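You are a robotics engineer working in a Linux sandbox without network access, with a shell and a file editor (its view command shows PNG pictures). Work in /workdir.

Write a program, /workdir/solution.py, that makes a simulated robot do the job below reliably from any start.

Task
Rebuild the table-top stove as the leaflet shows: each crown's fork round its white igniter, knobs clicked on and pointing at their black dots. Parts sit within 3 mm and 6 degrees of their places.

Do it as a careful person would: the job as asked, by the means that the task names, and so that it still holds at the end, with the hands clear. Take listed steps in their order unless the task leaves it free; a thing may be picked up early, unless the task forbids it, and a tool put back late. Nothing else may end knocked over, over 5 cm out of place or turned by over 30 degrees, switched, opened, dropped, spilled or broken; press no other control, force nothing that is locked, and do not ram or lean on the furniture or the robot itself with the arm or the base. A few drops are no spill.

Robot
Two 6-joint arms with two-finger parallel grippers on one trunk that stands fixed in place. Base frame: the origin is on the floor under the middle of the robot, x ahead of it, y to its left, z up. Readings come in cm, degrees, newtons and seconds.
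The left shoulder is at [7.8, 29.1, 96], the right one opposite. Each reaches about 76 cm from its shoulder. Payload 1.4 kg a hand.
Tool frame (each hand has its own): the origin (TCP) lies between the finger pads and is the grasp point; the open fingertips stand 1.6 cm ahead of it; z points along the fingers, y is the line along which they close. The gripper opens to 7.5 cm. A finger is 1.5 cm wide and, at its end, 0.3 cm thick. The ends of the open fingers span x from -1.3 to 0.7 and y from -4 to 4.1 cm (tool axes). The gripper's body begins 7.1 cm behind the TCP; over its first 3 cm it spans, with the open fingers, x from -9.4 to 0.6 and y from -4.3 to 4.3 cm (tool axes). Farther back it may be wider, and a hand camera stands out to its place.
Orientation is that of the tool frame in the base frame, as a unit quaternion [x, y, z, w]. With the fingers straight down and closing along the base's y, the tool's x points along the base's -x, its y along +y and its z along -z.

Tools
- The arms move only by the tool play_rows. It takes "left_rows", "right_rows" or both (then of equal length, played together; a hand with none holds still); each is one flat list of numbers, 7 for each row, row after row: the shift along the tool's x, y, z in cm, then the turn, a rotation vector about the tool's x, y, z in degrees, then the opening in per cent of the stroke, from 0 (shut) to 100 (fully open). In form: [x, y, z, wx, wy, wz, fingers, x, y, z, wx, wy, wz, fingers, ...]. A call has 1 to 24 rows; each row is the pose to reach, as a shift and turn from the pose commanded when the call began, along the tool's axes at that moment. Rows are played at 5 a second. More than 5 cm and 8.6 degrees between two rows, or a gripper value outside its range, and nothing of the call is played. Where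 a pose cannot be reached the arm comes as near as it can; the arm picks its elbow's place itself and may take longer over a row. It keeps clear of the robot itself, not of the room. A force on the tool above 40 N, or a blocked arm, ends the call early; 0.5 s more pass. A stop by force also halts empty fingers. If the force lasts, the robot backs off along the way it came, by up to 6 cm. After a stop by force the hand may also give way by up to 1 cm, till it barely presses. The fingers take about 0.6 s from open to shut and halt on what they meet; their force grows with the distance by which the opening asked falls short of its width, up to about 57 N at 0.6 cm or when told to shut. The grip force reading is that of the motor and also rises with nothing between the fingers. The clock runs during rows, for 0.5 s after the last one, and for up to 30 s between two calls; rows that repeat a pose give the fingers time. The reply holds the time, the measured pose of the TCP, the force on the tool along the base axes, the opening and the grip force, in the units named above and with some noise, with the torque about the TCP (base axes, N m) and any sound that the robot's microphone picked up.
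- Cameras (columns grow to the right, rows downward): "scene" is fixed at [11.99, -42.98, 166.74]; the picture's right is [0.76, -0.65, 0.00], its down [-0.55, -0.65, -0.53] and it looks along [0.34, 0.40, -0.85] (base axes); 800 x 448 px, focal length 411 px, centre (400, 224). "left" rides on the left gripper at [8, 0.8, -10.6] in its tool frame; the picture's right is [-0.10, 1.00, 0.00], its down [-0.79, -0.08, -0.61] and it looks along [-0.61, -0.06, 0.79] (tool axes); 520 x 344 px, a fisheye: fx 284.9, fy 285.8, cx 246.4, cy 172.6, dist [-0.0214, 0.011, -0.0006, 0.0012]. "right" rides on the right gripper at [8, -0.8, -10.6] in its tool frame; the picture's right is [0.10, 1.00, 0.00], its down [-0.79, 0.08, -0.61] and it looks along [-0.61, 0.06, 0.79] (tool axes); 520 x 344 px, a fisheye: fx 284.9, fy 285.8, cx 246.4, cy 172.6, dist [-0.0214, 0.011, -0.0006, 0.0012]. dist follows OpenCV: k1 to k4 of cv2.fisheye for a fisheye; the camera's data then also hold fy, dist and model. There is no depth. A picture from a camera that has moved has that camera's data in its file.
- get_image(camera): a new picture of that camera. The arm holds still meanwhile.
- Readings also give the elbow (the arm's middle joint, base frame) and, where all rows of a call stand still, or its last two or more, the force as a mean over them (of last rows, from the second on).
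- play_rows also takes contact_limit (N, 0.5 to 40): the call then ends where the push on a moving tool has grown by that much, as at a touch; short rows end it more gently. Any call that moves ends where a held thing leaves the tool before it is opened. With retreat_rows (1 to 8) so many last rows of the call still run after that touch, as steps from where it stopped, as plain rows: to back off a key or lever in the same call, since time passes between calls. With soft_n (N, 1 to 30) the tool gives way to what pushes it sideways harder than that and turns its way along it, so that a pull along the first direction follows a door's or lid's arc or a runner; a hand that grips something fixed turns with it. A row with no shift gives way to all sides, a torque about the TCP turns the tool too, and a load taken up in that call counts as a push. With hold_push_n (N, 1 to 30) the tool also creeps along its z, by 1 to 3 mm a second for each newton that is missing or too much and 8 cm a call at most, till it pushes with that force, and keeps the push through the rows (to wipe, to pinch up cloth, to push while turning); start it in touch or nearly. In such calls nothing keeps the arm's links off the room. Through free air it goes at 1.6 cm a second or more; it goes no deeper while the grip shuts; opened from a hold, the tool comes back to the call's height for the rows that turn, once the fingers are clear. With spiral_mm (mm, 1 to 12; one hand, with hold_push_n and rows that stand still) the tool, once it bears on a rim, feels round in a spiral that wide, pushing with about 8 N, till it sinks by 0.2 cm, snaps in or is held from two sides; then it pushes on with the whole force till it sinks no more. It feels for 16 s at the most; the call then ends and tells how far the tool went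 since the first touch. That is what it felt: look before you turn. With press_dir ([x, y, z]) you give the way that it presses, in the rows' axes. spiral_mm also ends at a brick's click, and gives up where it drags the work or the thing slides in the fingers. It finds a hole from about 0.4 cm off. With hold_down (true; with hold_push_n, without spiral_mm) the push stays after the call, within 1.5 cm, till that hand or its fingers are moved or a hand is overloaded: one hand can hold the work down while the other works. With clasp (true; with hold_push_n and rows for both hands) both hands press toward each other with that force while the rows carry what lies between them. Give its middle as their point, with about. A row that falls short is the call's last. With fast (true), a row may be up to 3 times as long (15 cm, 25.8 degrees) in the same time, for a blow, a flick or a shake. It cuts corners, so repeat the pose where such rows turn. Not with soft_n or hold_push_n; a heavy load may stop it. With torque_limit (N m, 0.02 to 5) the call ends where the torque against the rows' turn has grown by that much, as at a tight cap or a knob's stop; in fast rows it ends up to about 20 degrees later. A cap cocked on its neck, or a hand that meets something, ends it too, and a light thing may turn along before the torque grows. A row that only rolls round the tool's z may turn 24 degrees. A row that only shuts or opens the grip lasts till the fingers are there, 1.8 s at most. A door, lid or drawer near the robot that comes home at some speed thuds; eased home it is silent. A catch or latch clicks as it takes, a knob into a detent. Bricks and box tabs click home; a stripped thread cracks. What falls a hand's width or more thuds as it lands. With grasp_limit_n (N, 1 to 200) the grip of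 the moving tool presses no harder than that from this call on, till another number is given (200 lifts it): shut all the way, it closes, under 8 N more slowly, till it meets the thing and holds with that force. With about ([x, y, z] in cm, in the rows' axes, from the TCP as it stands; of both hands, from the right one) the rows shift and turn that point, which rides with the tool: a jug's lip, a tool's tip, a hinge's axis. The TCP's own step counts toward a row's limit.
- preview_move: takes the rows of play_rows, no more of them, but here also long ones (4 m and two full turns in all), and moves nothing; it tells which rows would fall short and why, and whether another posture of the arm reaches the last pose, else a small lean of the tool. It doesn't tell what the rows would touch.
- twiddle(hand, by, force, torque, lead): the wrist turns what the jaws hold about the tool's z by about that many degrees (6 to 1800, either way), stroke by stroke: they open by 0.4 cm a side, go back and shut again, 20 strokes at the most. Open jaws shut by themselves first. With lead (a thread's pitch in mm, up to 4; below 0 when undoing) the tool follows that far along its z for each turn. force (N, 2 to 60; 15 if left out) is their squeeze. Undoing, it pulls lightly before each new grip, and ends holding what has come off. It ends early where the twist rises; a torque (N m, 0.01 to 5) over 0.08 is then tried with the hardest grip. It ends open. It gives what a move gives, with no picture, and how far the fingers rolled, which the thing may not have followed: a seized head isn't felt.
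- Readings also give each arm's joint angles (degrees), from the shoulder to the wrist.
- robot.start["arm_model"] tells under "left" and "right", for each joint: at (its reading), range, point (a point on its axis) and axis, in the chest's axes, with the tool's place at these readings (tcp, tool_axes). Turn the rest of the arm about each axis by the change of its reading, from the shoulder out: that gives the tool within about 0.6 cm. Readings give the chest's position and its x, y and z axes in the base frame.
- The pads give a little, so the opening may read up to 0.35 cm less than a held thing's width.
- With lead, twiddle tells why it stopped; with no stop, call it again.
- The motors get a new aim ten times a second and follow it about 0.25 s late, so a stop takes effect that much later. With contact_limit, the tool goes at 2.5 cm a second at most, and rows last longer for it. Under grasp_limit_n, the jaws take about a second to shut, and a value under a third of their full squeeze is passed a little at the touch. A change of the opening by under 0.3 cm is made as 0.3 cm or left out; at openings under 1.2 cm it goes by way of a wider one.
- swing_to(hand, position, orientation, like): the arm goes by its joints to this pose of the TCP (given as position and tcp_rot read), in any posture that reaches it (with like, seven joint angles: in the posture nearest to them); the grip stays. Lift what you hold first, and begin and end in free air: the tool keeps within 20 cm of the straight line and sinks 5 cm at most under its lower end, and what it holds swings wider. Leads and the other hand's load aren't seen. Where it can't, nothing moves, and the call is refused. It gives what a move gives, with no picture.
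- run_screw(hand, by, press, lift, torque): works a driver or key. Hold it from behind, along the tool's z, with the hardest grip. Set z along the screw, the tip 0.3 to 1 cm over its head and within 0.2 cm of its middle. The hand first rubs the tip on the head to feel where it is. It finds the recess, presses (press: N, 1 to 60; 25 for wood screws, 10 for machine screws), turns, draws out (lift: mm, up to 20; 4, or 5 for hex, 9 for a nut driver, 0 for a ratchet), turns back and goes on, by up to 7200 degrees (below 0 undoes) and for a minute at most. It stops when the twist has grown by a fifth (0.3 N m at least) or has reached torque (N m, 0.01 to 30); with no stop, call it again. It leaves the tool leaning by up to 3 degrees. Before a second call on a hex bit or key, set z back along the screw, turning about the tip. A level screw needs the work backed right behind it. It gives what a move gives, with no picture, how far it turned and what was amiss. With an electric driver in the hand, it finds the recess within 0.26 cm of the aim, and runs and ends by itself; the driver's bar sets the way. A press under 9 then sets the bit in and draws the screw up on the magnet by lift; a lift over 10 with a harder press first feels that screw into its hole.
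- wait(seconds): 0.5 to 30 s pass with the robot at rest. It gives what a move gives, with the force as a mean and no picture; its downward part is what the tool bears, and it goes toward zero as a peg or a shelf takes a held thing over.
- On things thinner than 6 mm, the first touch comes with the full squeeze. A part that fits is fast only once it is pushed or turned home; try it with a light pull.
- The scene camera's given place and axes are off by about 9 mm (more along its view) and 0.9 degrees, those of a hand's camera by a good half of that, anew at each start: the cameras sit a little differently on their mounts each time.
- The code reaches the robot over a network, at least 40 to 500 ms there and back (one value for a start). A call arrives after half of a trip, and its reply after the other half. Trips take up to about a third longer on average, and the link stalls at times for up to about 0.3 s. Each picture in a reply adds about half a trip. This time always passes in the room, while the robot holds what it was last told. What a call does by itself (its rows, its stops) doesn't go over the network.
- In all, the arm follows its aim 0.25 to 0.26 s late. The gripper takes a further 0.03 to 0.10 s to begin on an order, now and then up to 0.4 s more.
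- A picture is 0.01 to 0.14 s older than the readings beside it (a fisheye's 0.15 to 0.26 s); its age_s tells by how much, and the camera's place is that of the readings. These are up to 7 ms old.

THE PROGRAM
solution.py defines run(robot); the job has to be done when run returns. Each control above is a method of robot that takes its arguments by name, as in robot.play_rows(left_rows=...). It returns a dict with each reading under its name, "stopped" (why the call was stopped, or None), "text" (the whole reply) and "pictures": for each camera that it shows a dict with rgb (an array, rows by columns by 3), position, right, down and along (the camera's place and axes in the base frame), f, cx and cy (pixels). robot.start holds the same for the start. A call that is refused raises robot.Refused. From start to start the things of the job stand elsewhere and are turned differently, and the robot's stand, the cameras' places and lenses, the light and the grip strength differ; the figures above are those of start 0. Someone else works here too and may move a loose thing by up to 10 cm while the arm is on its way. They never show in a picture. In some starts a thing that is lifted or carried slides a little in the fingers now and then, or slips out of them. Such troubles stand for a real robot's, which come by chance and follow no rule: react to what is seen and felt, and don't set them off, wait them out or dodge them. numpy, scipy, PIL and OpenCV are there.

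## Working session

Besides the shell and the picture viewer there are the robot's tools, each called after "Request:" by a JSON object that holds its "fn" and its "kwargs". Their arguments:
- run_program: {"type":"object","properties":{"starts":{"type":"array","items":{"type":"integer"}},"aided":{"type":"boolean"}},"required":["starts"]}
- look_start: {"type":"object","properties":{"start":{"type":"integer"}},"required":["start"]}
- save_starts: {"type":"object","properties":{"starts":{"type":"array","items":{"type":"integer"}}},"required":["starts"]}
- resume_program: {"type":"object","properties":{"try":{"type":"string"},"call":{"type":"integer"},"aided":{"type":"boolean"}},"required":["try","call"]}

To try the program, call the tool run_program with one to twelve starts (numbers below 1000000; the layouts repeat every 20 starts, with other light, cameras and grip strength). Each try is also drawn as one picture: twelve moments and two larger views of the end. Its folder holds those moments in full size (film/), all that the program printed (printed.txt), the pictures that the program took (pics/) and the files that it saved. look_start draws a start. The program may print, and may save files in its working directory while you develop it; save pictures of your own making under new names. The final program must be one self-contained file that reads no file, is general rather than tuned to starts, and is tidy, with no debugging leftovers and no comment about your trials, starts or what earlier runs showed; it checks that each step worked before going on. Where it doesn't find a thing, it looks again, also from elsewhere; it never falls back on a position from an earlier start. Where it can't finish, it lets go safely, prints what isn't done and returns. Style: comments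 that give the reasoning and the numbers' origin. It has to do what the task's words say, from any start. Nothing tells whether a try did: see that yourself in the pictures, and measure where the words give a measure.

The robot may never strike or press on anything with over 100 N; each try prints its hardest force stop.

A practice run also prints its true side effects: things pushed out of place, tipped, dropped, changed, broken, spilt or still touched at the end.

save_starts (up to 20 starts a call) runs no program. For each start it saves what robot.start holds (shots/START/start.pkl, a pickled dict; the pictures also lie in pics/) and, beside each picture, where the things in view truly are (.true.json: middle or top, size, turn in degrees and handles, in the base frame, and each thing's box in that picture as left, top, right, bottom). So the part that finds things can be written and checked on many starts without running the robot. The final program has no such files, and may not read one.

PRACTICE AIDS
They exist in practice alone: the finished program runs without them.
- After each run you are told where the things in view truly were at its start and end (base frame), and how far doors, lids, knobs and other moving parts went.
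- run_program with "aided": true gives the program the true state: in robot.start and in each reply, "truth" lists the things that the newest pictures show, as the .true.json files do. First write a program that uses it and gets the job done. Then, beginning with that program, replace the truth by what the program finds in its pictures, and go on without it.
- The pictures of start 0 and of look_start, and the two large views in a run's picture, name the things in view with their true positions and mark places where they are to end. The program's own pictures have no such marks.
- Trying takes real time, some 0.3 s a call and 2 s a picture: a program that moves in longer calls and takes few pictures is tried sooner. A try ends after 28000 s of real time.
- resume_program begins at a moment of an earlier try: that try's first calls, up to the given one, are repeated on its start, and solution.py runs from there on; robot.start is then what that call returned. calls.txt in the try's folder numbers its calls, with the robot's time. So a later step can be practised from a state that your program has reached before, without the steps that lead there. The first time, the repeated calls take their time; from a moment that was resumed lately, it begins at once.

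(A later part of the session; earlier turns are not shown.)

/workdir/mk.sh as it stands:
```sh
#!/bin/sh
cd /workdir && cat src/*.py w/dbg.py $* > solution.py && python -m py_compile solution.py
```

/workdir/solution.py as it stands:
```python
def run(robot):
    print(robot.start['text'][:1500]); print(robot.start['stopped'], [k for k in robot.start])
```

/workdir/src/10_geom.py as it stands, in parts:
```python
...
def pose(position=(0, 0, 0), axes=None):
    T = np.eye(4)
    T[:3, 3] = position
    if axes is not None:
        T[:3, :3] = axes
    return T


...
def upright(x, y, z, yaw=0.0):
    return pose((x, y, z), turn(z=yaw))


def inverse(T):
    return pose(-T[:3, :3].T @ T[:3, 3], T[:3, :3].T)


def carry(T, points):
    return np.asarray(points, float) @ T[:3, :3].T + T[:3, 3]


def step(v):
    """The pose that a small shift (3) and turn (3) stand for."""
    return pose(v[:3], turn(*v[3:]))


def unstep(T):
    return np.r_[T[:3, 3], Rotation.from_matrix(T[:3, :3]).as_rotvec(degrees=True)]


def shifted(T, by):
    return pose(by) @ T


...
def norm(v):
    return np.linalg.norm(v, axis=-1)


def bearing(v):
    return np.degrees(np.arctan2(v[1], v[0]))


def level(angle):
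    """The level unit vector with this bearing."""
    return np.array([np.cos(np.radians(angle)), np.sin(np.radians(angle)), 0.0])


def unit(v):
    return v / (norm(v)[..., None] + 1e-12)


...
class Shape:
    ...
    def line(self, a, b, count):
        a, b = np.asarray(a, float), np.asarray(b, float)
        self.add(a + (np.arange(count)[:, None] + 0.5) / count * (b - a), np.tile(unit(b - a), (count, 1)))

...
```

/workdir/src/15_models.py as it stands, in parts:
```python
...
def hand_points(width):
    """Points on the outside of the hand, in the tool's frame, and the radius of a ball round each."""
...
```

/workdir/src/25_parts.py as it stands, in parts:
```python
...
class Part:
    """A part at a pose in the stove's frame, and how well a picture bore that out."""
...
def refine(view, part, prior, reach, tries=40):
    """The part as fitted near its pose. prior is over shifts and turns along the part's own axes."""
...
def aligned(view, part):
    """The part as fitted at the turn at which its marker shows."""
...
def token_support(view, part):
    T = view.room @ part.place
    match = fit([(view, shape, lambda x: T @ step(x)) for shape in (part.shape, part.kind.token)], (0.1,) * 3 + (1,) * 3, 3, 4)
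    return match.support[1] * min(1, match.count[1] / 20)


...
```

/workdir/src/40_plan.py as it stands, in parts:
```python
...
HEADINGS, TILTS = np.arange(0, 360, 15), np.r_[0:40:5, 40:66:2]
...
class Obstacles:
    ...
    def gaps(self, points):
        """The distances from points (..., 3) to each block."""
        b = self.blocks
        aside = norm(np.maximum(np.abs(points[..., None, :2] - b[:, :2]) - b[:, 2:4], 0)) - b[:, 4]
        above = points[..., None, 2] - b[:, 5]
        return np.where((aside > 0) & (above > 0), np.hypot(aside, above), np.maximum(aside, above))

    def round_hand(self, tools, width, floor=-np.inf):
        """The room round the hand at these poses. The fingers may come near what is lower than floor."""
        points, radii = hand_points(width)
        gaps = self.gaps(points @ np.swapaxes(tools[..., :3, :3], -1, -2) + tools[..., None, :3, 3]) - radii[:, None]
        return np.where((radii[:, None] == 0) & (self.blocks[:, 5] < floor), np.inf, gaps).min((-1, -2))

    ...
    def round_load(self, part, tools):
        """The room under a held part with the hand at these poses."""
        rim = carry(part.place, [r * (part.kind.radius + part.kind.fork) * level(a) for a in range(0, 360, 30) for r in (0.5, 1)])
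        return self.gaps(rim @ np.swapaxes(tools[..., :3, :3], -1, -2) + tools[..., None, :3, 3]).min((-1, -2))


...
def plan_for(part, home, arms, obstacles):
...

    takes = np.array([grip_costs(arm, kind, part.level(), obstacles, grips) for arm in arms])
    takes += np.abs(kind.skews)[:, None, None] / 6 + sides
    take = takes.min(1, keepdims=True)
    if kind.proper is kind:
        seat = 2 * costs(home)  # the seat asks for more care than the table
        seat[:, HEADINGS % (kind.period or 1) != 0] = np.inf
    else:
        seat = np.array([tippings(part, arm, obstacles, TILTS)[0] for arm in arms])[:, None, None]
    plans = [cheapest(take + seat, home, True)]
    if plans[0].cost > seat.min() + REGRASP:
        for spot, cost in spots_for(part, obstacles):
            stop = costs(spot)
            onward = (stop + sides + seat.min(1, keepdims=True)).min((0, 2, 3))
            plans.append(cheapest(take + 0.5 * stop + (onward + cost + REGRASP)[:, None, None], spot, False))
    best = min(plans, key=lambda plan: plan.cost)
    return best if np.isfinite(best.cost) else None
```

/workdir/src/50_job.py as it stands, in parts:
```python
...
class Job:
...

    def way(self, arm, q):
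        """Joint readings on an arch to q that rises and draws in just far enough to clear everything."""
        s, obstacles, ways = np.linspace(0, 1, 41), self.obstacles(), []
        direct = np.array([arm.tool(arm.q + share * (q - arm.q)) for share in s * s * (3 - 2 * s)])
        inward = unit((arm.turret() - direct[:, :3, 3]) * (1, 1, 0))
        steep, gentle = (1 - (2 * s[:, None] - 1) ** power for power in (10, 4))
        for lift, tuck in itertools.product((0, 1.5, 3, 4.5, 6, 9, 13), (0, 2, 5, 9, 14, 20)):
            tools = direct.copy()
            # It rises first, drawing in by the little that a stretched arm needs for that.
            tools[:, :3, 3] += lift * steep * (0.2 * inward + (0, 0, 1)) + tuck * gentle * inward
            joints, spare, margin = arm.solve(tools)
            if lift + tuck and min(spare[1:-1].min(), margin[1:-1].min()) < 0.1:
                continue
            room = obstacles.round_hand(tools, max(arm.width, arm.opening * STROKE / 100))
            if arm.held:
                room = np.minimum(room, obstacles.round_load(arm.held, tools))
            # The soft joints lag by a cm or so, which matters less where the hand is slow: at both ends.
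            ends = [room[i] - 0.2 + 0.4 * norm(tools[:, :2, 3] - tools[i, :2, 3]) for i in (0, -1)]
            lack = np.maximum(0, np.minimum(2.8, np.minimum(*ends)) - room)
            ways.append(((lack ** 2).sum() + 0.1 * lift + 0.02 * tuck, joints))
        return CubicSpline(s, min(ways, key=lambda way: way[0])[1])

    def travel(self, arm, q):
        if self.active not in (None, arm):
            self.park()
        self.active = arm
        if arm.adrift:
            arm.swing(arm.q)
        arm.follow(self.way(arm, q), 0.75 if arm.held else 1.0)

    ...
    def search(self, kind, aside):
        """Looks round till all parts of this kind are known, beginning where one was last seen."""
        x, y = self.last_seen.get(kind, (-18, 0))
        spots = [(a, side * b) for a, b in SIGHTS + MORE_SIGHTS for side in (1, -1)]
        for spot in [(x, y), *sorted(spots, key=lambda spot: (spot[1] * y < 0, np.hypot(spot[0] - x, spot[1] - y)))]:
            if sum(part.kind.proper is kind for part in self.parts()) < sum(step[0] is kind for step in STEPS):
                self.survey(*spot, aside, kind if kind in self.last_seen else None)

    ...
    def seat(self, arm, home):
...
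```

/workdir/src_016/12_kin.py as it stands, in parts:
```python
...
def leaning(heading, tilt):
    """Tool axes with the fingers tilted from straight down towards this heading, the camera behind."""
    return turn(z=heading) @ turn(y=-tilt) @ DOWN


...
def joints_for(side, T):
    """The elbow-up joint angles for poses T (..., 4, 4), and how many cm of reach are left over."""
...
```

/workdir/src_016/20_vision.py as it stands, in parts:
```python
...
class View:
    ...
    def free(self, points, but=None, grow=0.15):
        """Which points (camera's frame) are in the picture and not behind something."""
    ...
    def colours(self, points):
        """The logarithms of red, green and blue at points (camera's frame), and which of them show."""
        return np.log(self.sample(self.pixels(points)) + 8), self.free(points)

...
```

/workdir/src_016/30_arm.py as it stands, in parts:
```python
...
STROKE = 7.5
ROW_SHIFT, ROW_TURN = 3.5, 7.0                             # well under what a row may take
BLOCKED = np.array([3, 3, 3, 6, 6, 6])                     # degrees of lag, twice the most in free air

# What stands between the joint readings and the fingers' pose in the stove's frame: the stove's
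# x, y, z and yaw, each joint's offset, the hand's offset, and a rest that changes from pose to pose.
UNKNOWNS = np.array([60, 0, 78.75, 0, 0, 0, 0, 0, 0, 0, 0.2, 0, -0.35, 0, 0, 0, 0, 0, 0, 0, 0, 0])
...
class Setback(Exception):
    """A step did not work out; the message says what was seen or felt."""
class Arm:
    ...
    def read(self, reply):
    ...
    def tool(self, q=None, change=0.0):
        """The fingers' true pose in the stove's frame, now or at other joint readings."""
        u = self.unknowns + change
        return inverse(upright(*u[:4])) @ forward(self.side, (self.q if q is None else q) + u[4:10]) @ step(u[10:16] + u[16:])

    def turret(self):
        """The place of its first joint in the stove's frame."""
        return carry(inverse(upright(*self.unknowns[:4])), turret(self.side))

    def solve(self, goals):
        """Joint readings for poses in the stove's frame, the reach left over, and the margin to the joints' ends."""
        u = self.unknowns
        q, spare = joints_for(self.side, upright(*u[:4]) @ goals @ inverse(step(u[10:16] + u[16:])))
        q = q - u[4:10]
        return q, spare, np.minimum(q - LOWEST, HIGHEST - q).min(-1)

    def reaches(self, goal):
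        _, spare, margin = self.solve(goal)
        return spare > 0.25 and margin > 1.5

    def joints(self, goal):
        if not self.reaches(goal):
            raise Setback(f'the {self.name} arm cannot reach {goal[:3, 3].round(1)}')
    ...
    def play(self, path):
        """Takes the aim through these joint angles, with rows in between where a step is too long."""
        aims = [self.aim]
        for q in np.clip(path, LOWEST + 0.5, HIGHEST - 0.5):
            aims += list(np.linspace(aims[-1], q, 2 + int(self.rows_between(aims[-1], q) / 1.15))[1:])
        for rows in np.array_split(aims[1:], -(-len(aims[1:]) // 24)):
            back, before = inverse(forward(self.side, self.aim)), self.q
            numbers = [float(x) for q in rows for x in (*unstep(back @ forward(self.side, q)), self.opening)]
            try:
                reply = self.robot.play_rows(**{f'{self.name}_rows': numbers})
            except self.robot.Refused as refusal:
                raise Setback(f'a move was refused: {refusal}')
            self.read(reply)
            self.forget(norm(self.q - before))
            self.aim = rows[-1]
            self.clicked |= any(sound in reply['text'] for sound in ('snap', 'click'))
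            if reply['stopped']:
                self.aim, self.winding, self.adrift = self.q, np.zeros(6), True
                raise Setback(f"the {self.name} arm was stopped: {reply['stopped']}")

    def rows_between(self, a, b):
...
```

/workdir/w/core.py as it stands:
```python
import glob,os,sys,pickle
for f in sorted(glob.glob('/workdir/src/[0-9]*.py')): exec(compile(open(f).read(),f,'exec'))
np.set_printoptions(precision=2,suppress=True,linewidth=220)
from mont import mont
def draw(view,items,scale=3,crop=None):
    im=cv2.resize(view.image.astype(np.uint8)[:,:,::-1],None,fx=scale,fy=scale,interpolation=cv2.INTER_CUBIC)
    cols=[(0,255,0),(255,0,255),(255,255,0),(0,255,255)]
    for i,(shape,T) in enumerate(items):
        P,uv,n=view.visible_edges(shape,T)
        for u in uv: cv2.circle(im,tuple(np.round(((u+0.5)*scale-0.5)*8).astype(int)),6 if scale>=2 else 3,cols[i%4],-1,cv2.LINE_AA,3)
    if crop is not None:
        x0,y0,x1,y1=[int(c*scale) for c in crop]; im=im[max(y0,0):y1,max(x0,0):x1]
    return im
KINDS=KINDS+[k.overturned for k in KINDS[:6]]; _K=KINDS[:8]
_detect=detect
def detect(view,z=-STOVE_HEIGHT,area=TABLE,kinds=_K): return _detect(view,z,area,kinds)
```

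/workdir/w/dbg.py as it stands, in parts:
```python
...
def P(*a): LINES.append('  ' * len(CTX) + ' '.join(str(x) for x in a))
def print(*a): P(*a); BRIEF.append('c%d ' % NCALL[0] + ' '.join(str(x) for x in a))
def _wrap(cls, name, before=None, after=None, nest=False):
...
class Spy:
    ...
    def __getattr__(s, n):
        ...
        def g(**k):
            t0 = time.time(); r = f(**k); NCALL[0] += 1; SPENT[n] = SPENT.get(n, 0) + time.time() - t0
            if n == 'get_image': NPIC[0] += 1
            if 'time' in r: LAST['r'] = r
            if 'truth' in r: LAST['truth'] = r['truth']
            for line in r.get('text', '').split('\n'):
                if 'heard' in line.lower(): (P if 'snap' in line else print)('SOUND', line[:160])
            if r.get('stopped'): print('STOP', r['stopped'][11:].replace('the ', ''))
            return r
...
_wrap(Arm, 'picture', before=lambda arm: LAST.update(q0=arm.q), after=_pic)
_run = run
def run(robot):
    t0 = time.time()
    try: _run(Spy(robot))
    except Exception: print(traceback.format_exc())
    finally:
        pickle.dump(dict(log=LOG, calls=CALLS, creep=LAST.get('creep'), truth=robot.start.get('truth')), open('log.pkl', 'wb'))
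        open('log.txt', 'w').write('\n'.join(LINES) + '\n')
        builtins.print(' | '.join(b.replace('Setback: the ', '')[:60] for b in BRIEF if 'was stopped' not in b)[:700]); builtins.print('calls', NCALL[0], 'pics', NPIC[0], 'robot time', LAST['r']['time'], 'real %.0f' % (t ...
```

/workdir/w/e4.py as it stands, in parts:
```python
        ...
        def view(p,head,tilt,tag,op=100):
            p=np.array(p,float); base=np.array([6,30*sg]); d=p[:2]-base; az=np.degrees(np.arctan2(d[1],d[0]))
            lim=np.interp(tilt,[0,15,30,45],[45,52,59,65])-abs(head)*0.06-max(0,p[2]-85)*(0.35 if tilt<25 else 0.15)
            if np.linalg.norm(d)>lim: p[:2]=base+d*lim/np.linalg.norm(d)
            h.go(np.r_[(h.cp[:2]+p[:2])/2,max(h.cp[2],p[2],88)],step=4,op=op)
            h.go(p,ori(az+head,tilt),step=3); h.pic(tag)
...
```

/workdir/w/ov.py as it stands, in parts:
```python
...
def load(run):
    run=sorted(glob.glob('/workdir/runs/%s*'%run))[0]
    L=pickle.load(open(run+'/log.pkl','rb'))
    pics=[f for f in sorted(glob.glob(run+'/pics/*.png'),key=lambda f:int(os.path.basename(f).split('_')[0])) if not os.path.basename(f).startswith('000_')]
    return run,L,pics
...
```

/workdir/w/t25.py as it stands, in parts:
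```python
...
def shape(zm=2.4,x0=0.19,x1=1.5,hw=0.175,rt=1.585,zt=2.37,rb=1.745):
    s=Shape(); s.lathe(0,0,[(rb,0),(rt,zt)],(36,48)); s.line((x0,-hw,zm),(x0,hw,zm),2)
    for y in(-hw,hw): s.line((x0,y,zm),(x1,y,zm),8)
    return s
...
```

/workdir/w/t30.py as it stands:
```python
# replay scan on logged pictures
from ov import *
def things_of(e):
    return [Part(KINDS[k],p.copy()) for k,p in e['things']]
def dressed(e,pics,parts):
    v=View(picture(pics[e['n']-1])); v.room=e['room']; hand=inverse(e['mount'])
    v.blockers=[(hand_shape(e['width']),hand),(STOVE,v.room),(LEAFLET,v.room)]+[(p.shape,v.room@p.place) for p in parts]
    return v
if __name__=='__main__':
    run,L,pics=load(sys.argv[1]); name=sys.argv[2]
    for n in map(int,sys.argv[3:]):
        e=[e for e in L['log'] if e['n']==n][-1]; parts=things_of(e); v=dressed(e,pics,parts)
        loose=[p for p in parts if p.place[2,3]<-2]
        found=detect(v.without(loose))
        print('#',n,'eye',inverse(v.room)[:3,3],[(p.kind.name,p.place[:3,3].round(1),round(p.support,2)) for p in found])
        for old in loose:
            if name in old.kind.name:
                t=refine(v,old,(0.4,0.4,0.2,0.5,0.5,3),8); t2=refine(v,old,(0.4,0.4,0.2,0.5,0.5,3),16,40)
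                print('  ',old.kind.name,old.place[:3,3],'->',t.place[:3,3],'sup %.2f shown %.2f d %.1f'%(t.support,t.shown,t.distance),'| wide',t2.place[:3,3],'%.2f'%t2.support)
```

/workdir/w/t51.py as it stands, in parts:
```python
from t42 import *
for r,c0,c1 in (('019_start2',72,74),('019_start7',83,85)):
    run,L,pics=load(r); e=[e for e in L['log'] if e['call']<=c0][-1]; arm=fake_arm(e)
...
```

Request:
{"fn": "resume_program", "kwargs": {"try": "019_start2", "call": 73}}

```text
start 2: the program ran to its end; ended at 118 s after 0 calls; force stops 0; side effects: th crown small is still touched; picture: runs/020_start2/film.png
truly, at the start (base frame, cm): table-top stove middle [56.6, 5.3, 77.4], turned -91.0 degrees; large burner crown middle [40.2, 17.3, 74.8], turned 0.0 degrees; large burner disc middle [52.7, -32.9, 74.6], turned -106.0 degrees; pan support middle [60.6, 37.3, 76.1], turned 130.0 degrees; small burner crown middle [35.9, 0.5, 74.8], turned -89.0 degrees; small burner disc middle [46.6, -23.0, 74.6], turned -58.0 degrees; pan support middle [67.1, -28.1, 76.1], turned -117.0 degrees; medium burner crown middle [40.0, 8.0, 74.8], turned 82.0 degrees; medium burner disc middle [43.7, -33.1, 74.6], turned 161.0 degrees; pan support middle [40.9, 39.0, 76.1], turned -129.0 degrees; red stove knob middle [33.3, 26.7, 75.2], turned -79.0 degrees; red stove knob middle [39.4, -9.8, 75.2], turned 62.0 degrees; red stove knob middle [39.6, -22.8, 75.2], turned -18.0 degrees
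truly, at the end (base frame, cm): table-top stove middle [56.6, 5.3, 77.4], turned -91.0 degrees; large burner crown middle [38.0, 19.9, 74.8], turned 93.0 degrees; large burner disc middle [52.7, -32.9, 74.6], turned -106.0 degrees; pan support middle [60.6, 37.3, 76.1], turned 130.0 degrees; small burner crown middle [30.1, -5.8, 79.0], turned -89.0 degrees; small burner disc middle [46.6, -23.0, 74.6], turned -58.0 degrees; pan support middle [67.1, -28.1, 76.1], turned -117.0 degrees; medium burner crown middle [40.0, 8.0, 74.8], turned 82.0 degrees; medium burner disc middle [43.7, -33.1, 74.6], turned 161.0 degrees; pan support middle [40.9, 39.0, 76.1], turned -129.0 degrees; red stove knob middle [33.3, 26.7, 75.2], turned -79.0 degrees; red stove knob middle [39.4, -9.8, 75.2], turned 62.0 degrees; red stove knob middle [39.6, -22.8, 75.2], turned -18.0 degrees
time: 117.6
left_position: [27.81, 42.01, 99.89]
left_tcp_rot: [0.001, 1.0, 0.001, -0.003]
left_ft_force: [0.7, 0.3, 0.3]
left_ft_torque: [0.0, -0.03, 0.01]
left_width: 7.5
left_grip_force: 0.1
left_joint angles: [-24.4, 3.8, 0.0, 96.4, 80.0, 90.2, -24.5]
left_elbow: [9.4, 31.62, 122.3]
right_position: [30.12, -5.62, 80.2]
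right_tcp_rot: [-0.248, 0.841, 0.116, 0.466]
right_ft_force: [1.2, 0.4, -1.0]
right_ft_torque: [-0.02, 0.05, 0.0]
right_width: 3.68
right_grip_force: 52.1
right_joint angles: [53.2, 17.3, 0.0, 159.4, -51.9, 109.1, 10.4]
right_elbow: [11.89, -22.11, 121.19]
right hand out of reach, approached as far as the arm can: row 6 (row 6: the arm would meet the robot's body; short by 1.0 cm and 1.0 degrees)
right joints allow a turn about the tool's z of: [0.0, -80.0]
chest position: [-0.01, -0.0, 96.01]
chest axes: [[1.0, 0.0, 0.0], [0.0, 1.0, 0.0], [0.0, 0.0, 1.0]]
None ['stopped', 'text', 'time', 'left_position', 'left_tcp_rot', 'left_ft_force', 'left_ft_torque', 'left_width', 'left_grip_force', 'left_joint angles', 'left_elbow', 'right_position', 'right_tcp_rot', 'right_ft_force', 'right_ft_torque', 'right_width', 'right_grip_force', 'right_joint angles', 'right_elbow', 'right hand out of reach, approached as far as the arm can', "right joints allow a turn about the tool's z of", 'chest position', 'chest axes', 'pictures', 'arm_model']
```

```bash
cd /workdir && cat > w/x4.py <<'EOF'

def run(robot):
    import re
    arm = Arm(robot, 'right')
    pts, rad = hand_points(7.5)
    for tilt, head in ((0, 0), (55, 0), (55, 40), (-45, 100)):
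      for y, z in ((0, 82), (-10, 82), (-20, 82), (-30, 82), (0, 92), (-10, 92), (-20, 92), (0, 100)):
        A = pose((45, y, z), leaning(head, tilt)); back = inverse(arm.told)
        goals = [A] + [shifted(A, (-k * 1.5, 0, 0)) for k in range(1, 24)]
        try: r = robot.preview_move(right_rows=[float(x) for G in goals for x in (*unstep(back @ G), 100)])
        except robot.Refused as e: builtins.print('refused', e); continue
        m = re.search(r"row (\d+): ([^;]*)", r['text'])
        if not m: builtins.print(tilt, head, y, z, r['text'][:150]); continue
        k = int(m.group(1)); G = goals[k - 1]; Pn = carry(G, pts); i = np.argmin(norm(Pn[:, :2]) - rad)
        builtins.print(tilt, head, y, z, 'row', k, m.group(2)[-24:], 'x %.1f' % G[0, 3], 'near', Pn[i].round(0), rad[i], 'minx %.1f' % (Pn[:, 0] - rad).min(), joints_for(-1, G)[0].round(0))
EOF
./mk.sh w/x4.py
```

```text
(no output)
```

Request:
{"fn": "run_program", "kwargs": {"starts": [2], "aided": true}}

```text
start 2: the program ran to its end; ended at 3 s after 32 calls; force stops 0; side effects: none; picture: runs/021_start2/film.png
truly, at the start (base frame, cm): table-top stove middle [56.6, 5.3, 77.4], turned -91.0 degrees; large burner crown middle [40.2, 17.3, 74.8], turned 0.0 degrees; large burner disc middle [52.7, -32.9, 74.6], turned -106.0 degrees; pan support middle [60.6, 37.3, 76.1], turned 130.0 degrees; small burner crown middle [35.9, 0.5, 74.8], turned -89.0 degrees; small burner disc middle [46.6, -23.0, 74.6], turned -58.0 degrees; pan support middle [67.1, -28.1, 76.1], turned -117.0 degrees; medium burner crown middle [40.0, 8.0, 74.8], turned 82.0 degrees; medium burner disc middle [43.7, -33.1, 74.6], turned 161.0 degrees; pan support middle [40.9, 39.0, 76.1],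 turned -129.0 degrees; red stove knob middle [33.3, 26.7, 75.2], turned -79.0 degrees; red stove knob middle [39.4, -9.8, 75.2], turned 62.0 degrees; red stove knob middle [39.6, -22.8, 75.2], turned -18.0 degrees
truly, at the end (base frame, cm): table-top stove middle [56.6, 5.3, 77.4], turned -91.0 degrees; large burner crown middle [40.2, 17.3, 74.8], turned 0.0 degrees; large burner disc middle [52.7, -32.9, 74.6], turned -106.0 degrees; pan support middle [60.6, 37.3, 76.1], turned 130.0 degrees; small burner crown middle [35.9, 0.5, 74.8], turned -89.0 degrees; small burner disc middle [46.6, -23.0, 74.6], turned -58.0 degrees; pan support middle [67.1, -28.1, 76.1], turned -117.0 degrees; medium burner crown middle [40.0, 8.0, 74.8], turned 82.0 degrees; medium burner disc middle [43.7, -33.1, 74.6], turned 161.0 degrees; pan support middle [40.9, 39.0, 76.1], turned -129.0 degrees; red stove knob middle [33.3, 26.7, 75.2], turned -79.0 degrees; red stove knob middle [39.4, -9.8, 75.2], turned 62.0 degrees; red stove knob middle [39.6, -22.8, 75.2], turned -18.0 degrees
t the robot's body x 31.5 near [ 17. -19.  81.] 1.65 minx 15.1 [ 35.  -4. 170. -36. 118.  22.]
55 0 -30 82 row 10 d (1 is at the shoulder) x 31.5 near [ 20. -30.  95.] 4.5 minx 15.1 [  0. -11. 178. -42.  90.  -0.]
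55 0 0 92 row 22 ld meet the robot's body x 13.5 near [  2.   0. 105.] 4.5 minx -2.9 [ 97.  13. 112.  64. 144. 102.]
55 0 -10 92 row 23 ld meet the robot's body x 12.0 near [  1. -10. 105.] 4.5 minx -4.4 [104.  -4. 132.  72. 143. 114.]
55 0 -20 92 row 20 ld meet the robot's body x 16.5 near [  5. -20. 105.] 4.5 minx 0.1 [ 93. -38. 151.  71. 145.  96.]
55 0 0 100 row 22 ld meet the robot's body x 13.5 near [  2.   0. 113.] 4.5 minx -2.9 [ 97.   9.  98.  82. 144. 102.]
55 40 0 82 row 12 ld meet the robot's body x 28.5 near [20. -7. 95.] 4.5 minx 15.0 [ 59.  14. 150. -38. 105.  11.]
55 40 -10 82 row 12 ld meet the robot's body x 28.5 near [ 20. -17.  95.] 4.5 minx 15.0 [ 43.   1. 168. -45.  92.   1.]
55 40 -20 82 row 12 d (1 is at the shoulder) x 28.5 near [ 21. -20.  87.] 1.5 minx 15.0 [ 12. -13. 177. -36.  67. -17.]
55 40 -30 82 row 12 ld meet the robot's body x 28.5 near [ 24. -27.  93.] 1.5 minx 15.0 [-27. -10. 168.  -7.  41. -54.]
55 40 0 92 row 24 ld meet the robot's body x 10.5 near [ 3. -0. 97.] 1.5 minx -3.0 [100. -13. 142.  16. 135.  45.]
55 40 -10 92 every row is in reach
55 40 -20 92 row 15 ld meet the robot's body x 24.0 near [ 17. -20.  97.] 1.5 minx 10.5 [ 17. -61. 163.  26.  71. -14.]
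55 40 0 100 row 24 ld meet the robot's body x 10.5 near [  3.  -0. 105.] 1.5 minx -3.0 [100. -18. 126.  36. 135.  45.]
-45 100 0 82 row 1 d (1 is at the shoulder) x 45.0 near [39.  7. 84.] 1.5 minx 37.0 [ 51.  89.  14. 110. 122. -39.]
-45 100 -10 82 row 1 d (1 is at the shoulder) x 45.0 near [38. -0. 82.] 1.5 minx 37.0 [ 44.  89.  14. 106. 126. -47.]
-45 100 -20 82 row 15 ld meet the robot's body x 24.0 near [21. -5. 91.] 4.5 minx 16.0 [ 58.  38. 119.  60. 118. -33.]
-45 100 -30 82 row 15 ld meet the robot's body x 24.0 near [ 21. -15.  91.] 4.5 minx 16.0 [ 44.  26. 141.  42. 126. -47.]
-45 100 0 92 row 1 d (1 is at the shoulder) x 45.0 near [39.  7. 94.] 1.5 minx 37.0 [ 51.  80.  14. 120. 122. -39.]
-45 100 -10 92 row 1 d (1 is at the shoulder) x 45.0 near [38. -0. 92.] 1.5 minx 37.0 [ 44.  78.  14. 117. 126. -47.]
-45 100 -20 92 row 1 d (1 is at the shoulder) x 45.0 near [ 42.  -5. 101.] 4.5 minx 37.0 [ 34.  50.  67.  86. 130. -58.]
-45 100 0 100 row 1 d (1 is at the shoulder) x 45.0 near [ 39.   7. 102.] 1.5 minx 37.0 [ 51.  72.  14. 127. 122. -39.]
```

```bash
cd /workdir && python - <<'EOF'
def sub(p,a,b,n=1):
    s=open(p).read(); assert s.count(a)>=1,(p,a); assert n==0 or s.count(a)==n,(p,a,s.count(a)); open(p,'w').write(s.replace(a,b))
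p='src/30_arm.py'
s=open(p).read(); i=s.index('    def solve(self, goals):'); j=s.index('    def reaches(self')
s=s[:i]+'''    def solve(self, goals):
        """Joint readings for poses in the stove's frame, the reach left over, and the margin to the joints' ends.

        Nearness to the robot's stand counts as such a margin too, at 3 degrees for a cm.
        """
        u = self.unknowns
        tools = upright(*u[:4]) @ goals @ inverse(step(u[10:16] + u[16:]))
        q, spare = joints_for(self.side, tools)
        q = q - u[4:10]
        clear = ((carry(tools, HAND[0])[..., ::2] - STAND).max(-1) - HAND[1]).min(-1)
        return q, spare, np.minimum(np.minimum(q - LOWEST, HIGHEST - q).min(-1), 3 * clear)

'''+s[j:]
s=s.replace('''BLOCKED = np.array([3, 3, 3, 6, 6, 6])                     # degrees of lag, twice the most in free air
''','''BLOCKED = np.array([3, 3, 3, 6, 6, 6])                     # degrees of lag, twice the most in free air
STAND = (17, 88)                                           # front and top of the robot's stand, by preview_move
HAND = hand_points(STROKE)
''')
s=s.replace('''            if reply['stopped']:
                self.aim, self.winding, self.adrift = self.q, np.zeros(6), True
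                raise Setback(f"the {self.name} arm was stopped: {reply['stopped']}")
''','''            if reply['stopped'] or 'out of reach' in reply['text']:
                self.aim, self.winding, self.adrift = self.q, np.zeros(6), True
                raise Setback(f"the {self.name} arm did not get there: {reply['stopped'] or 'out of reach'}")
''')
open(p,'w').write(s)
sub('src/10_geom.py','''    return np.asarray(points, float) @ T[:3, :3].T + T[:3, 3]
''','''    """Points as moved by a pose, or by each of an array of poses."""
    return np.asarray(points, float) @ np.swapaxes(T[..., :3, :3], -1, -2) + (T[:3, 3] if T.ndim == 2 else T[..., None, :3, 3])
''')
p='src/40_plan.py'
sub(p,"self.gaps(points @ np.swapaxes(tools[..., :3, :3], -1, -2) + tools[..., None, :3, 3])","self.gaps(carry(tools, points))")
sub(p,"self.gaps(rim @ np.swapaxes(tools[..., :3, :3], -1, -2) + tools[..., None, :3, 3])","self.gaps(carry(tools, rim))")
sub(p,'''for arm in arms])[:, None, None]
''','''for arm in arms])[:, None, None]
        seat[..., TILTS > 52] = np.inf  # from lower still, the camera can't tell how far off the part is
''')
p='src/50_job.py'
s=open(p).read(); i=s.index('    def way(self'); j=s.index('    def travel(self')
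s=s[:i]+'''    def way(self, arm, q):
        """Joint readings on an arch to q that rises and draws in just far enough to clear everything."""
        s, obstacles, ways = np.linspace(0, 1, 41)[:, None], self.obstacles(), []
        shares = s * s * (3 - 2 * s)
        direct = np.array([arm.tool(joints) for joints in arm.q + shares * (q - arm.q)])
        heights = direct[:, 2, 3:]
        dip = np.maximum(0, heights[0] + shares * (heights[-1] - heights[0]) - heights)
        inward = unit((arm.turret() - direct[:, :3, 3]) * (1, 1, 0))
        upward = (0, 0, 1) + 0.2 * inward  # a stretched arm has to draw in a little to rise
        steep, gentle = (1 - (2 * s - 1) ** power for power in (10, 4))
        arches = [((dip + lift * steep) * upward + tuck * gentle * inward, 0.1 * lift + 0.04 * tuck)
                  for lift, tuck in itertools.product((0, 1.5, 3, 4.5, 6, 9, 13, 18), (0, 2, 5, 9, 14, 20))]
        for shifts, cost in [(0, 0.05), *arches]:
            tools = direct.copy()
            tools[:, :3, 3] += shifts
            joints, spare, margin = arm.solve(tools)
            if ways and (spare[1:-1].min() < 0.1 or margin.min() < min(8, margin[0] - 1, margin[-1] - 1)):
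                continue
            room = obstacles.round_hand(tools, max(arm.width, arm.opening * STROKE / 100))
            if arm.held:
                room = np.minimum(room, obstacles.round_load(arm.held, tools))
            # The soft joints lag by a cm or so, which matters less where the hand is slow: at both ends.
            ends = [room[i] - 0.2 + 0.4 * norm(tools[:, :2, 3] - tools[i, :2, 3]) for i in (0, -1)]
            lack = np.maximum(0, np.minimum(2.8, np.minimum(*ends)) - room)
            ways.append((cost + (lack ** 2).sum() + np.maximum(0, -margin).sum(), joints))
        return CubicSpline(s[:, 0], min(ways, key=lambda way: way[0])[1])

'''+s[j:]
open(p,'w').write(s)
# dev logging: clearance of each chosen way, and calls that fall short
s=open('w/dbg.py').read()
s=s.replace("            if r.get('stopped'): print(","                if 'out of reach' in line: print('SHORT', line[55:200])\n            if r.get('stopped'): print(")
s=s.replace("_run = run\n","""def _way(c, job, arm, q):
    ob = job.obstacles(); tools = np.array([arm.tool(c(s)) for s in np.linspace(0, 1, 41)]); room = ob.round_hand(tools, arm.width)
    if arm.held: room = np.minimum(room, ob.round_load(arm.held, tools))
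    X = tools[:, :3, 3]; far = np.minimum(norm(X[:, :2] - X[0, :2]), norm(X[:, :2] - X[-1, :2])) > 3.5
    if far.any() and room[far].min() < 1.5 or room.min() < min(room[0], room[-1], 1.5) - 0.4: P('TIGHT way %.1f ends %.1f %.1f' % (room.min(), room[0], room[-1]), X[0].round(), X[-1].round(), 'at', X[room.argmin()].round())
_wrap(Job, 'way', after=_way)
_run = run
""")
s=s.replace("if 'was stopped' not in b","if 'did not get there' not in b")
open('w/dbg.py','w').write(s)
EOF
cd w && python t51.py && python t44.py 016_start13 | tail -8; python - <<'EOF'
import pickle
L=pickle.load(open('/workdir/runs/019_start2/log.pkl','rb'))
for e in L['log'][-14:]:
    print(e['n'],e['ctx'],[(t['name'][:9],t['centre'],t['tilt']) for t in e['truth'] if t['tilt']>3 and 'leaf' not in t['name']],[ (k,p[:2,3].round()) for k,p in e.get('found',[]) if k>=7])
EOF
```

```text
019_start2 stove [56.35  4.94 78.36 -1.08] actual [ 31.87  19.41 109.38  13.88 105.8  -69.2 ]
0.04 [ 51.  26. 140. -42. 107.   9.] [36.  0. 81.] tilt 58
0.15 [ 52.  25. 137. -35. 110.   4.] [36. -0. 81.] tilt 55
0.26 [ 53.  24. 133. -22. 115.  -5.] [36. -2. 81.] tilt 51
0.34 [ 55.  25. 128. -11. 121. -15.] [37. -3. 82.] tilt 48
0.42 [ 56.  27. 123.  -2. 126. -24.] [37. -4. 82.] tilt 47
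0.48 [ 57.  30. 118.   6. 131. -33.] [37. -5. 83.] tilt 48
0.55 [ 58.  34. 114.  14. 136. -41.] [37. -6. 83.] tilt 50
0.61 [ 59.  38. 109.  20. 140. -50.] [38. -6. 84.] tilt 52
0.68 [ 60.  43. 104.  27. 145. -59.] [38. -5. 84.] tilt 56
0.76 [ 61.  47.  99.  33. 150. -68.] [39. -4. 84.] tilt 61
0.86 [ 62.  51.  94.  40. 154. -76.] [39. -3. 85.] tilt 65
0.96 [ 63.  54.  92.  44. 157. -81.] [39. -2. 85.] tilt 68
019_start7 stove [64.42 -3.84 78.79  1.18] actual [ 65.1   29.02 136.63  30.4  139.18 -24.69]
0.04 [ 45.  43. 100. -18.  94.   1.] [46. -9. 81.] tilt 52
0.16 [ 46.  41. 100. -11.  99.  -4.] [46. -7. 82.] tilt 48
0.27 [ 46.  38.  99.   1. 107. -13.] [46. -3. 82.] tilt 42
0.36 [ 47.  38.  99.  11. 114. -21.] [45.  1. 83.] tilt 39
0.44 [ 47.  38.  98.  19. 122. -29.] [44.  4. 83.] tilt 39
0.51 [ 48.  40.  97.  26. 129. -36.] [44.  7. 84.] tilt 42
0.58 [ 48.  42.  95.  32. 136. -44.] [44.  9. 84.] tilt 47
0.65 [ 49.  45.  94.  37. 143. -52.] [44. 11. 85.] tilt 54
0.73 [ 49.  49.  93.  42. 150. -59.] [44. 12. 86.] tilt 61
0.82 [ 49.  52.  91.  47. 156. -67.] [44. 12. 86.] tilt 68
0.93 [ 49.  55.  90.  51. 161. -72.] [44. 12. 87.] tilt 73
medium disc   from [-21. -29.   0.] to [  3. -14.   6.] top 5.6 rows 16 room ends 4.8 3.4 mid 2.7 all 2.7
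small disc    from [-16. -36.   0.] to [ 3. -0.  5.] top 8.1 rows 23 room ends 4.9 3.3 mid 3.4 all 3.3
pan support   from [-12.  33.  -0.] to [ 3. 14.  4.] top 6.5 rows 18 room ends 4.5 0.9 mid 2.8 all 0.9
pan support   from [10. 35. -0.] to [  3. -14.   4.] top 12.5 rows 30 room ends 3.7 1.2 mid 4.3 all 1.2
pan support   from [ 21. -38.  -1.] to [ 3. -0.  3.] top 9.1 rows 27 room ends 4.0 0.9 mid 1.7 all 0.9
knob          from [-17.  20.  -0.] to [-8. 14.  4.] top 5.4 rows 11 room ends 4.3 2.8 mid 2.9 all 2.8
knob          from [ -9. -30.  -1.] to [ -8. -14.   4.] top 5.4 rows 12 room ends 4.2 2.8 mid 2.9 all 2.8
knob          from [-20. -15.   0.] to [-8.  0.  4.] top 5.4 rows 13 room ends 4.8 2.7 mid 3.6 all 2.7
25 ['survey'] [('large bur', [38.0, 19.9, 74.8], 180), ('small bur', [37.3, -0.8, 74.6], 180)] [(9, array([-17.,   3.])), (7, array([-24.,  21.])), (7, array([-17., -15.])), (7, array([-17., -28.])), (7, array([-22.,  15.])), (13, array([-19.,  -6.]))]
26 ['survey'] [('large bur', [38.0, 19.9, 74.8], 180), ('small bur', [37.3, -0.8, 74.6], 180)] [(9, array([-17.,   3.])), (7, array([-24.,  21.])), (7, array([-17., -15.])), (7, array([-17., -28.])), (8, array([-18.,  14.])), (7, array([-22.,  15.]))]
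27 ['take'] [('large bur', [38.0, 19.9, 74.8], 180), ('small bur', [37.3, -0.8, 74.6], 180)] [(7, array([-23.,  21.]))]
28 ['take'] [('large bur', [38.0, 19.9, 74.8], 180), ('small bur', [37.3, -0.8, 74.6], 180)] [(7, array([-23.,  21.]))]
29 ['take'] [('large bur', [38.0, 19.9, 74.8], 180), ('small bur', [37.3, -0.8, 74.6], 180)] [(7, array([-23.,  21.]))]
30 ['tip_over'] [('large bur', [38.0, 19.9, 74.8], 180), ('small bur', [37.3, -0.8, 74.6], 180), ('red stove', [45.0, 34.5, 80.4], 89)] [(9, array([-17.,   3.])), (7, array([-17., -15.])), (7, array([-17., -28.])), (8, array([-18.,  14.])), (7, array([-22.,  15.]))]
31 ['survey'] [('large bur', [38.0, 19.9, 74.8], 180), ('small bur', [37.3, -0.8, 74.6], 180)] [(9, array([-17.,   3.])), (7, array([-17., -15.])), (7, array([-17., -28.])), (7, array([-22.,  15.])), (7, array([-12.,  26.]))]
32 ['survey'] [('large bur', [38.0, 19.9, 74.8], 180), ('small bur', [37.3, -0.8, 74.6], 180)] [(9, array([-17.,   3.])), (7, array([-17., -15.])), (7, array([-17., -28.])), (7, array([-22.,  15.])), (7, array([-12.,  26.]))]
33 ['take'] [('large bur', [38.0, 19.9, 74.8], 180), ('small bur', [37.3, -0.8, 74.6], 180)] [(7, array([-17., -28.]))]
34 ['take'] [('large bur', [38.0, 19.9, 74.8], 180), ('small bur', [37.3, -0.8, 74.6], 180)] [(7, array([-17., -28.]))]
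35 ['take'] [('large bur', [38.0, 19.9, 74.8], 180), ('small bur', [37.3, -0.8, 74.6], 180)] [(7, array([-17., -28.]))]
36 ['tip_over'] [('large bur', [38.0, 19.9, 74.8], 180), ('small bur', [37.3, -0.8, 74.6], 180), ('red stove', [39.7, -21.9, 86.0], 125)] [(9, array([-17.,   3.])), (7, array([-17., -15.])), (7, array([-22.,  15.])), (13, array([-19.,  -7.])), (7, array([-12.,  26.]))]
37 ['survey'] [('large bur', [38.0, 19.9, 74.8], 180), ('small bur', [37.3, -0.8, 74.6], 180)] [(9, array([-17.,   3.])), (7, array([-17., -15.])), (7, array([-22.,  15.])), (13, array([-19.,  -6.])), (7, array([-12.,  26.])), (7, array([-14., -23.]))]
38 ['survey'] [('large bur', [38.0, 19.9, 74.8], 180), ('small bur', [37.3, -0.8, 74.6], 180)] [(9, array([-17.,   3.])), (7, array([-17., -15.])), (7, array([-22.,  15.])), (13, array([-19.,  -6.])), (7, array([-12.,  26.])), (7, array([-15., -23.]))]
```

```bash
cd /workdir/w && grep -n "loose\|MESSED\|#" ../runs/019_start2/log.txt | sed -n 22,64p | cut -c1-170 | grep -v "fix" ; python ov.py 019_start2 17 18 26 30
```

```text
32:  loose 12 sd(-10,-28) mc(-17,3) lc(-16,12) ld(-3,-38) md(-12,-39) k(-23,21) k(-17,-15) sc(-20,-5) k(-17,-28) ps(11,-33) ps(-16,34) ps(4,32)
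39:  loose 11 sd(-10,-28) mc(-17,3) ld(-3,-38) md(-12,-39) k(-23,21) k(-17,-15) sc(-20,-5) k(-17,-28) ps(11,-33) ps(-16,34) ps(4,32)
42:  loose 12 sd(-10,-28) mc(-17,3) ld(-3,-38) md(-12,-39) k(-23,21) k(-17,-15) sc(-20,-5) k(-17,-28) ps(11,-33) ps(-16,34) ps(4,32) lc(-18,14)
45:  loose 12 sd(-10,-28) mc(-17,3) ld(-3,-38) md(-12,-39) k(-24,21) k(-17,-15) sc(-20,-5) k(-17,-28) ps(11,-33) ps(-16,34) ps(4,32) lc(-18,14)
46:MESSED large crown [-15.11  17.49] [('large burner c', [38.0, 19.9, 74.8], 180)]
49:  loose 13 sd(-10,-28) omc(-17,3) ld(-3,-38) md(-12,-39) k(-23,22) k(-17,-15) sc(-20,-5) k(-17,-28) ps(11,-33) ps(4,32) lc(-18,14) sd(-16,34) k(-22,15)
68:  loose 11 sd(-10,-28) omc(-17,3) ld(-3,-38) md(-12,-39) k(-23,22) k(-17,-15) k(-17,-28) ps(11,-33) ps(4,32) lc(-18,14) k(-22,15)
73:  loose 12 sd(-10,-28) omc(-17,3) ld(-3,-38) k(-23,22) k(-17,-15) k(-17,-28) ps(11,-33) ps(4,32) lc(-18,14) k(-22,15) sc(-1,-31) md(-10,-37)
80:  loose 11 omc(-17,3) ld(-3,-38) k(-23,22) k(-17,-15) k(-17,-28) ps(11,-33) ps(4,32) lc(-18,14) k(-22,15) sc(-1,-31) md(-10,-37)
83:  loose 12 omc(-17,3) ld(-3,-38) k(-24,21) k(-17,-15) k(-17,-28) ps(11,-33) ps(4,32) lc(-18,14) k(-22,15) sc(-1,-31) md(-10,-37) osd(-19,-6)
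86:  loose 12 omc(-17,3) ld(-3,-38) k(-24,21) k(-17,-15) k(-17,-28) ps(11,-33) ps(4,32) olc(-18,14) k(-22,15) sc(-1,-31) md(-10,-37) sd(-19,-6)
87:MESSED small disc [-15.51  -8.59] [('small burner d', [37.3, -0.8, 74.6], 180)]
90:  loose 12 omc(-17,3) ld(-3,-38) k(-23,21) k(-17,-15) k(-17,-28) ps(11,-33) ps(4,32) olc(-18,14) k(-22,15) sc(-1,-31) md(-10,-37) sd(-19,-6)
97:  loose 12 omc(-17,3) ld(-3,-38) k(-17,-15) k(-17,-28) ps(11,-33) ps(4,32) olc(-18,14) k(-22,15) sc(-1,-31) md(-10,-37) sd(-19,-6) ps(-16,34)
100:  loose 13 omc(-17,3) ld(-3,-38) k(-17,-15) k(-17,-28) ps(11,-33) ps(4,32) lc(-18,15) k(-22,15) sc(-1,-31) md(-10,-37) sd(-19,-6) ps(-18,33) k(-12,26)
103:  loose 13 omc(-17,3) ld(-3,-38) k(-17,-15) k(-17,-28) ps(11,-33) ps(4,32) lc(-18,15) k(-22,15) sc(-1,-31) md(-10,-37) sd(-19,-6) ps(-18,33) k(-12,26)
104:MESSED knob [-11.48  27.96] [('small burner d', [37.3, -0.8, 74.6], 180)]
107:  loose 13 omc(-17,3) ld(-3,-38) k(-17,-15) k(-17,-28) ps(11,-33) ps(4,32) lc(-18,15) k(-22,15) sc(-1,-31) md(-10,-37) osd(-19,-7) ps(-18,33) k(-12,26)
114:  loose 12 omc(-17,3) ld(-3,-38) k(-17,-15) ps(11,-33) ps(4,32) lc(-18,15) k(-22,15) sc(-1,-31) md(-10,-37) osd(-19,-7) ps(-18,33) k(-12,26)
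117:  loose 13 omc(-17,3) ld(-3,-38) k(-17,-15) ps(11,-33) ps(4,32) lc(-18,15) k(-22,15) sc(-1,-31) md(-10,-37) osd(-19,-6) ps(-18,33) k(-12,26) k(-14,-23)
```

View /workdir/w/a.png

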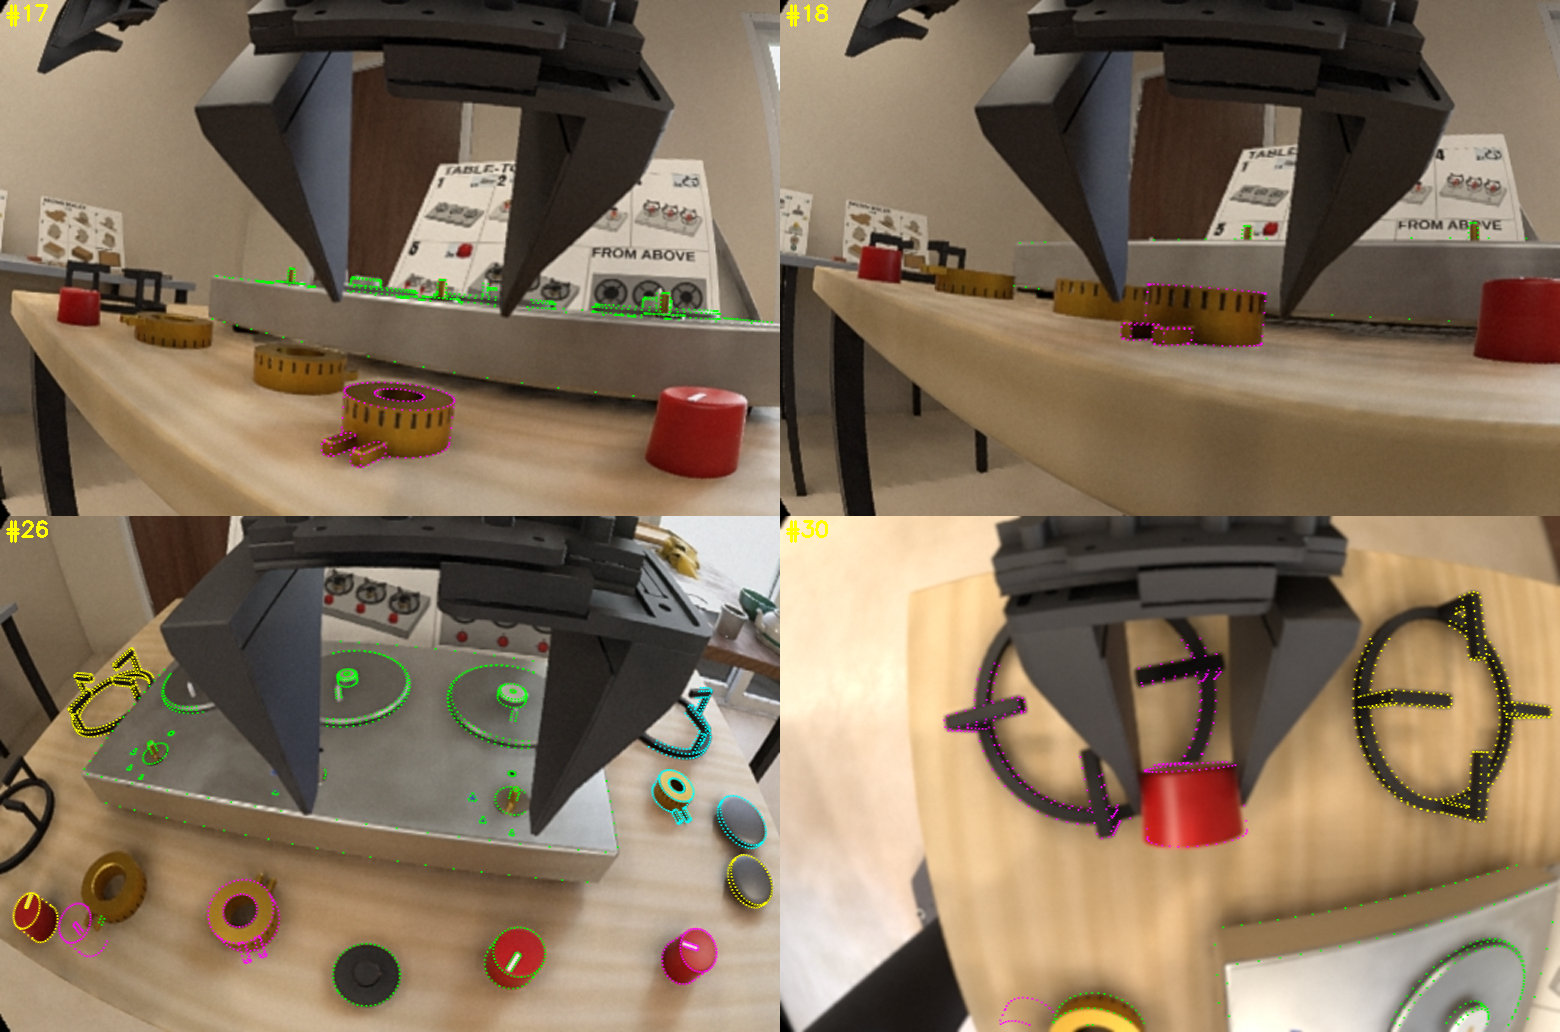

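```bash
cd /workdir/w && cat > t52.py <<'EOF'
from t42 import *
def slots(view,kind,T):
    eye=inverse(T)[:3,3]; arc=np.array([kind.radius*level(a) for a in bearing(eye)+np.arange(-50,51,2.0)])
    out=[]
    for z in (0.45,1.15):
        c,shows=view.colours(carry(T,arc+(0,0,z))); g=c[:,0]; out.append(np.median(np.abs(g-gaussian_filter1d(g,3))[shows]) if shows.sum()>20 else np.nan)
    return out
for r in sys.argv[1:]:
    run,L,pics=load(r)
    for e in L['log']:
        if e['held'] or 'found' not in e: continue
        for k,p in e['found']:
            kind=KINDS[k].proper
            if kind not in CROWNS or p[2,3]>-2: continue
            v=dressed(e,pics,[t for t in things_of(e) if t.place[2,3]>-2])
            T=v.room@p
            if norm(T[:3,3])>48 or v.free(carry(T,kind.shape.points)).mean()<0.6: continue
            place=upright(*p[:2,3],-STOVE_HEIGHT); prior = (0.4, 0.4, 0.1, 0.3, 0.3, 0.01)
            part = aligned(v, refine(v, Part(kind, place), prior, 6, 16))
            other = aligned(v, refine(v, Part(kind.overturned, upright(*part.place[:2, 3], place[2, 3])), prior, 8, 16))
            eye=inverse(T)[:3,3]; lo,hi=slots(v,kind,v.room@part.place)
            flipped=r=='019_start2' and kind is CROWNS[0] and e['n']>14
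            print('FLIP' if flipped else 'up',r,e['n'],kind.name[0],'d %.0f el %.0f sup %.2f %.2f token %.2f %.2f slots %.3f %.3f %.2f'%(norm(eye),np.degrees(np.arcsin(eye[2]/norm(eye))),part.support,other.support,token_support(v,part),token_support(v,other),lo,hi,np.log((lo+0.01)/(hi+0.01))))
EOF
(python t52.py 019_start2 016_start8 016_start12 016_start16 > t52a.out &  python t52.py 016_start19 016_start4 016_start1 016_start6 016_start18 > t52b.out; wait); cat t52a.out t52b.out > t52.out; grep FLIP t52.out; grep ^up t52.out | awk '{k=int($6/8)*8" el"int($8/20)*20; n[k]++; s[k]+=$NF; if(!(k in m)||$NF>m[k])m[k]=$NF} END{for(k in n) print k,n[k],s[k]/n[k],m[k]}' | sort -n
```

```text
FLIP 019_start2 15 l d 29 el 71 sup 0.63 0.68 token 0.46 0.56 slots 0.014 0.006 0.40
FLIP 019_start2 16 l d 28 el 75 sup 0.74 0.75 token 0.65 0.71 slots 0.017 0.015 0.10
FLIP 019_start2 25 l d 40 el 42 sup 0.69 0.59 token 0.50 0.30 slots 0.056 0.006 1.42
FLIP 019_start2 26 l d 37 el 46 sup 0.60 0.67 token 0.47 0.63 slots 0.074 0.007 1.61
FLIP 019_start2 31 l d 30 el 62 sup 0.81 0.65 token 0.06 0.26 slots 0.021 0.005 0.76
8 el0 18 -1.63722 -0.13
8 el20 34 -1.82147 nan
8 el40 8 -2.04875 -1.75
16 el20 22 -1.83273 -1.42
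16 el40 23 -1.80478 -1.28
16 el60 6 -1.39833 -0.96
24 el0 1 -1.56 -1.56
24 el40 3 -1.40333 -1.01
24 el60 32 -0.732813 0.12
32 el40 43 -1.15442 -0.19
40 el20 16 -1.36625 -0.55
40 el40 15 -0.759333 0.13
40 el60 24 -0.324167 nan
48 el40 3 -0.913333 -0.44
```

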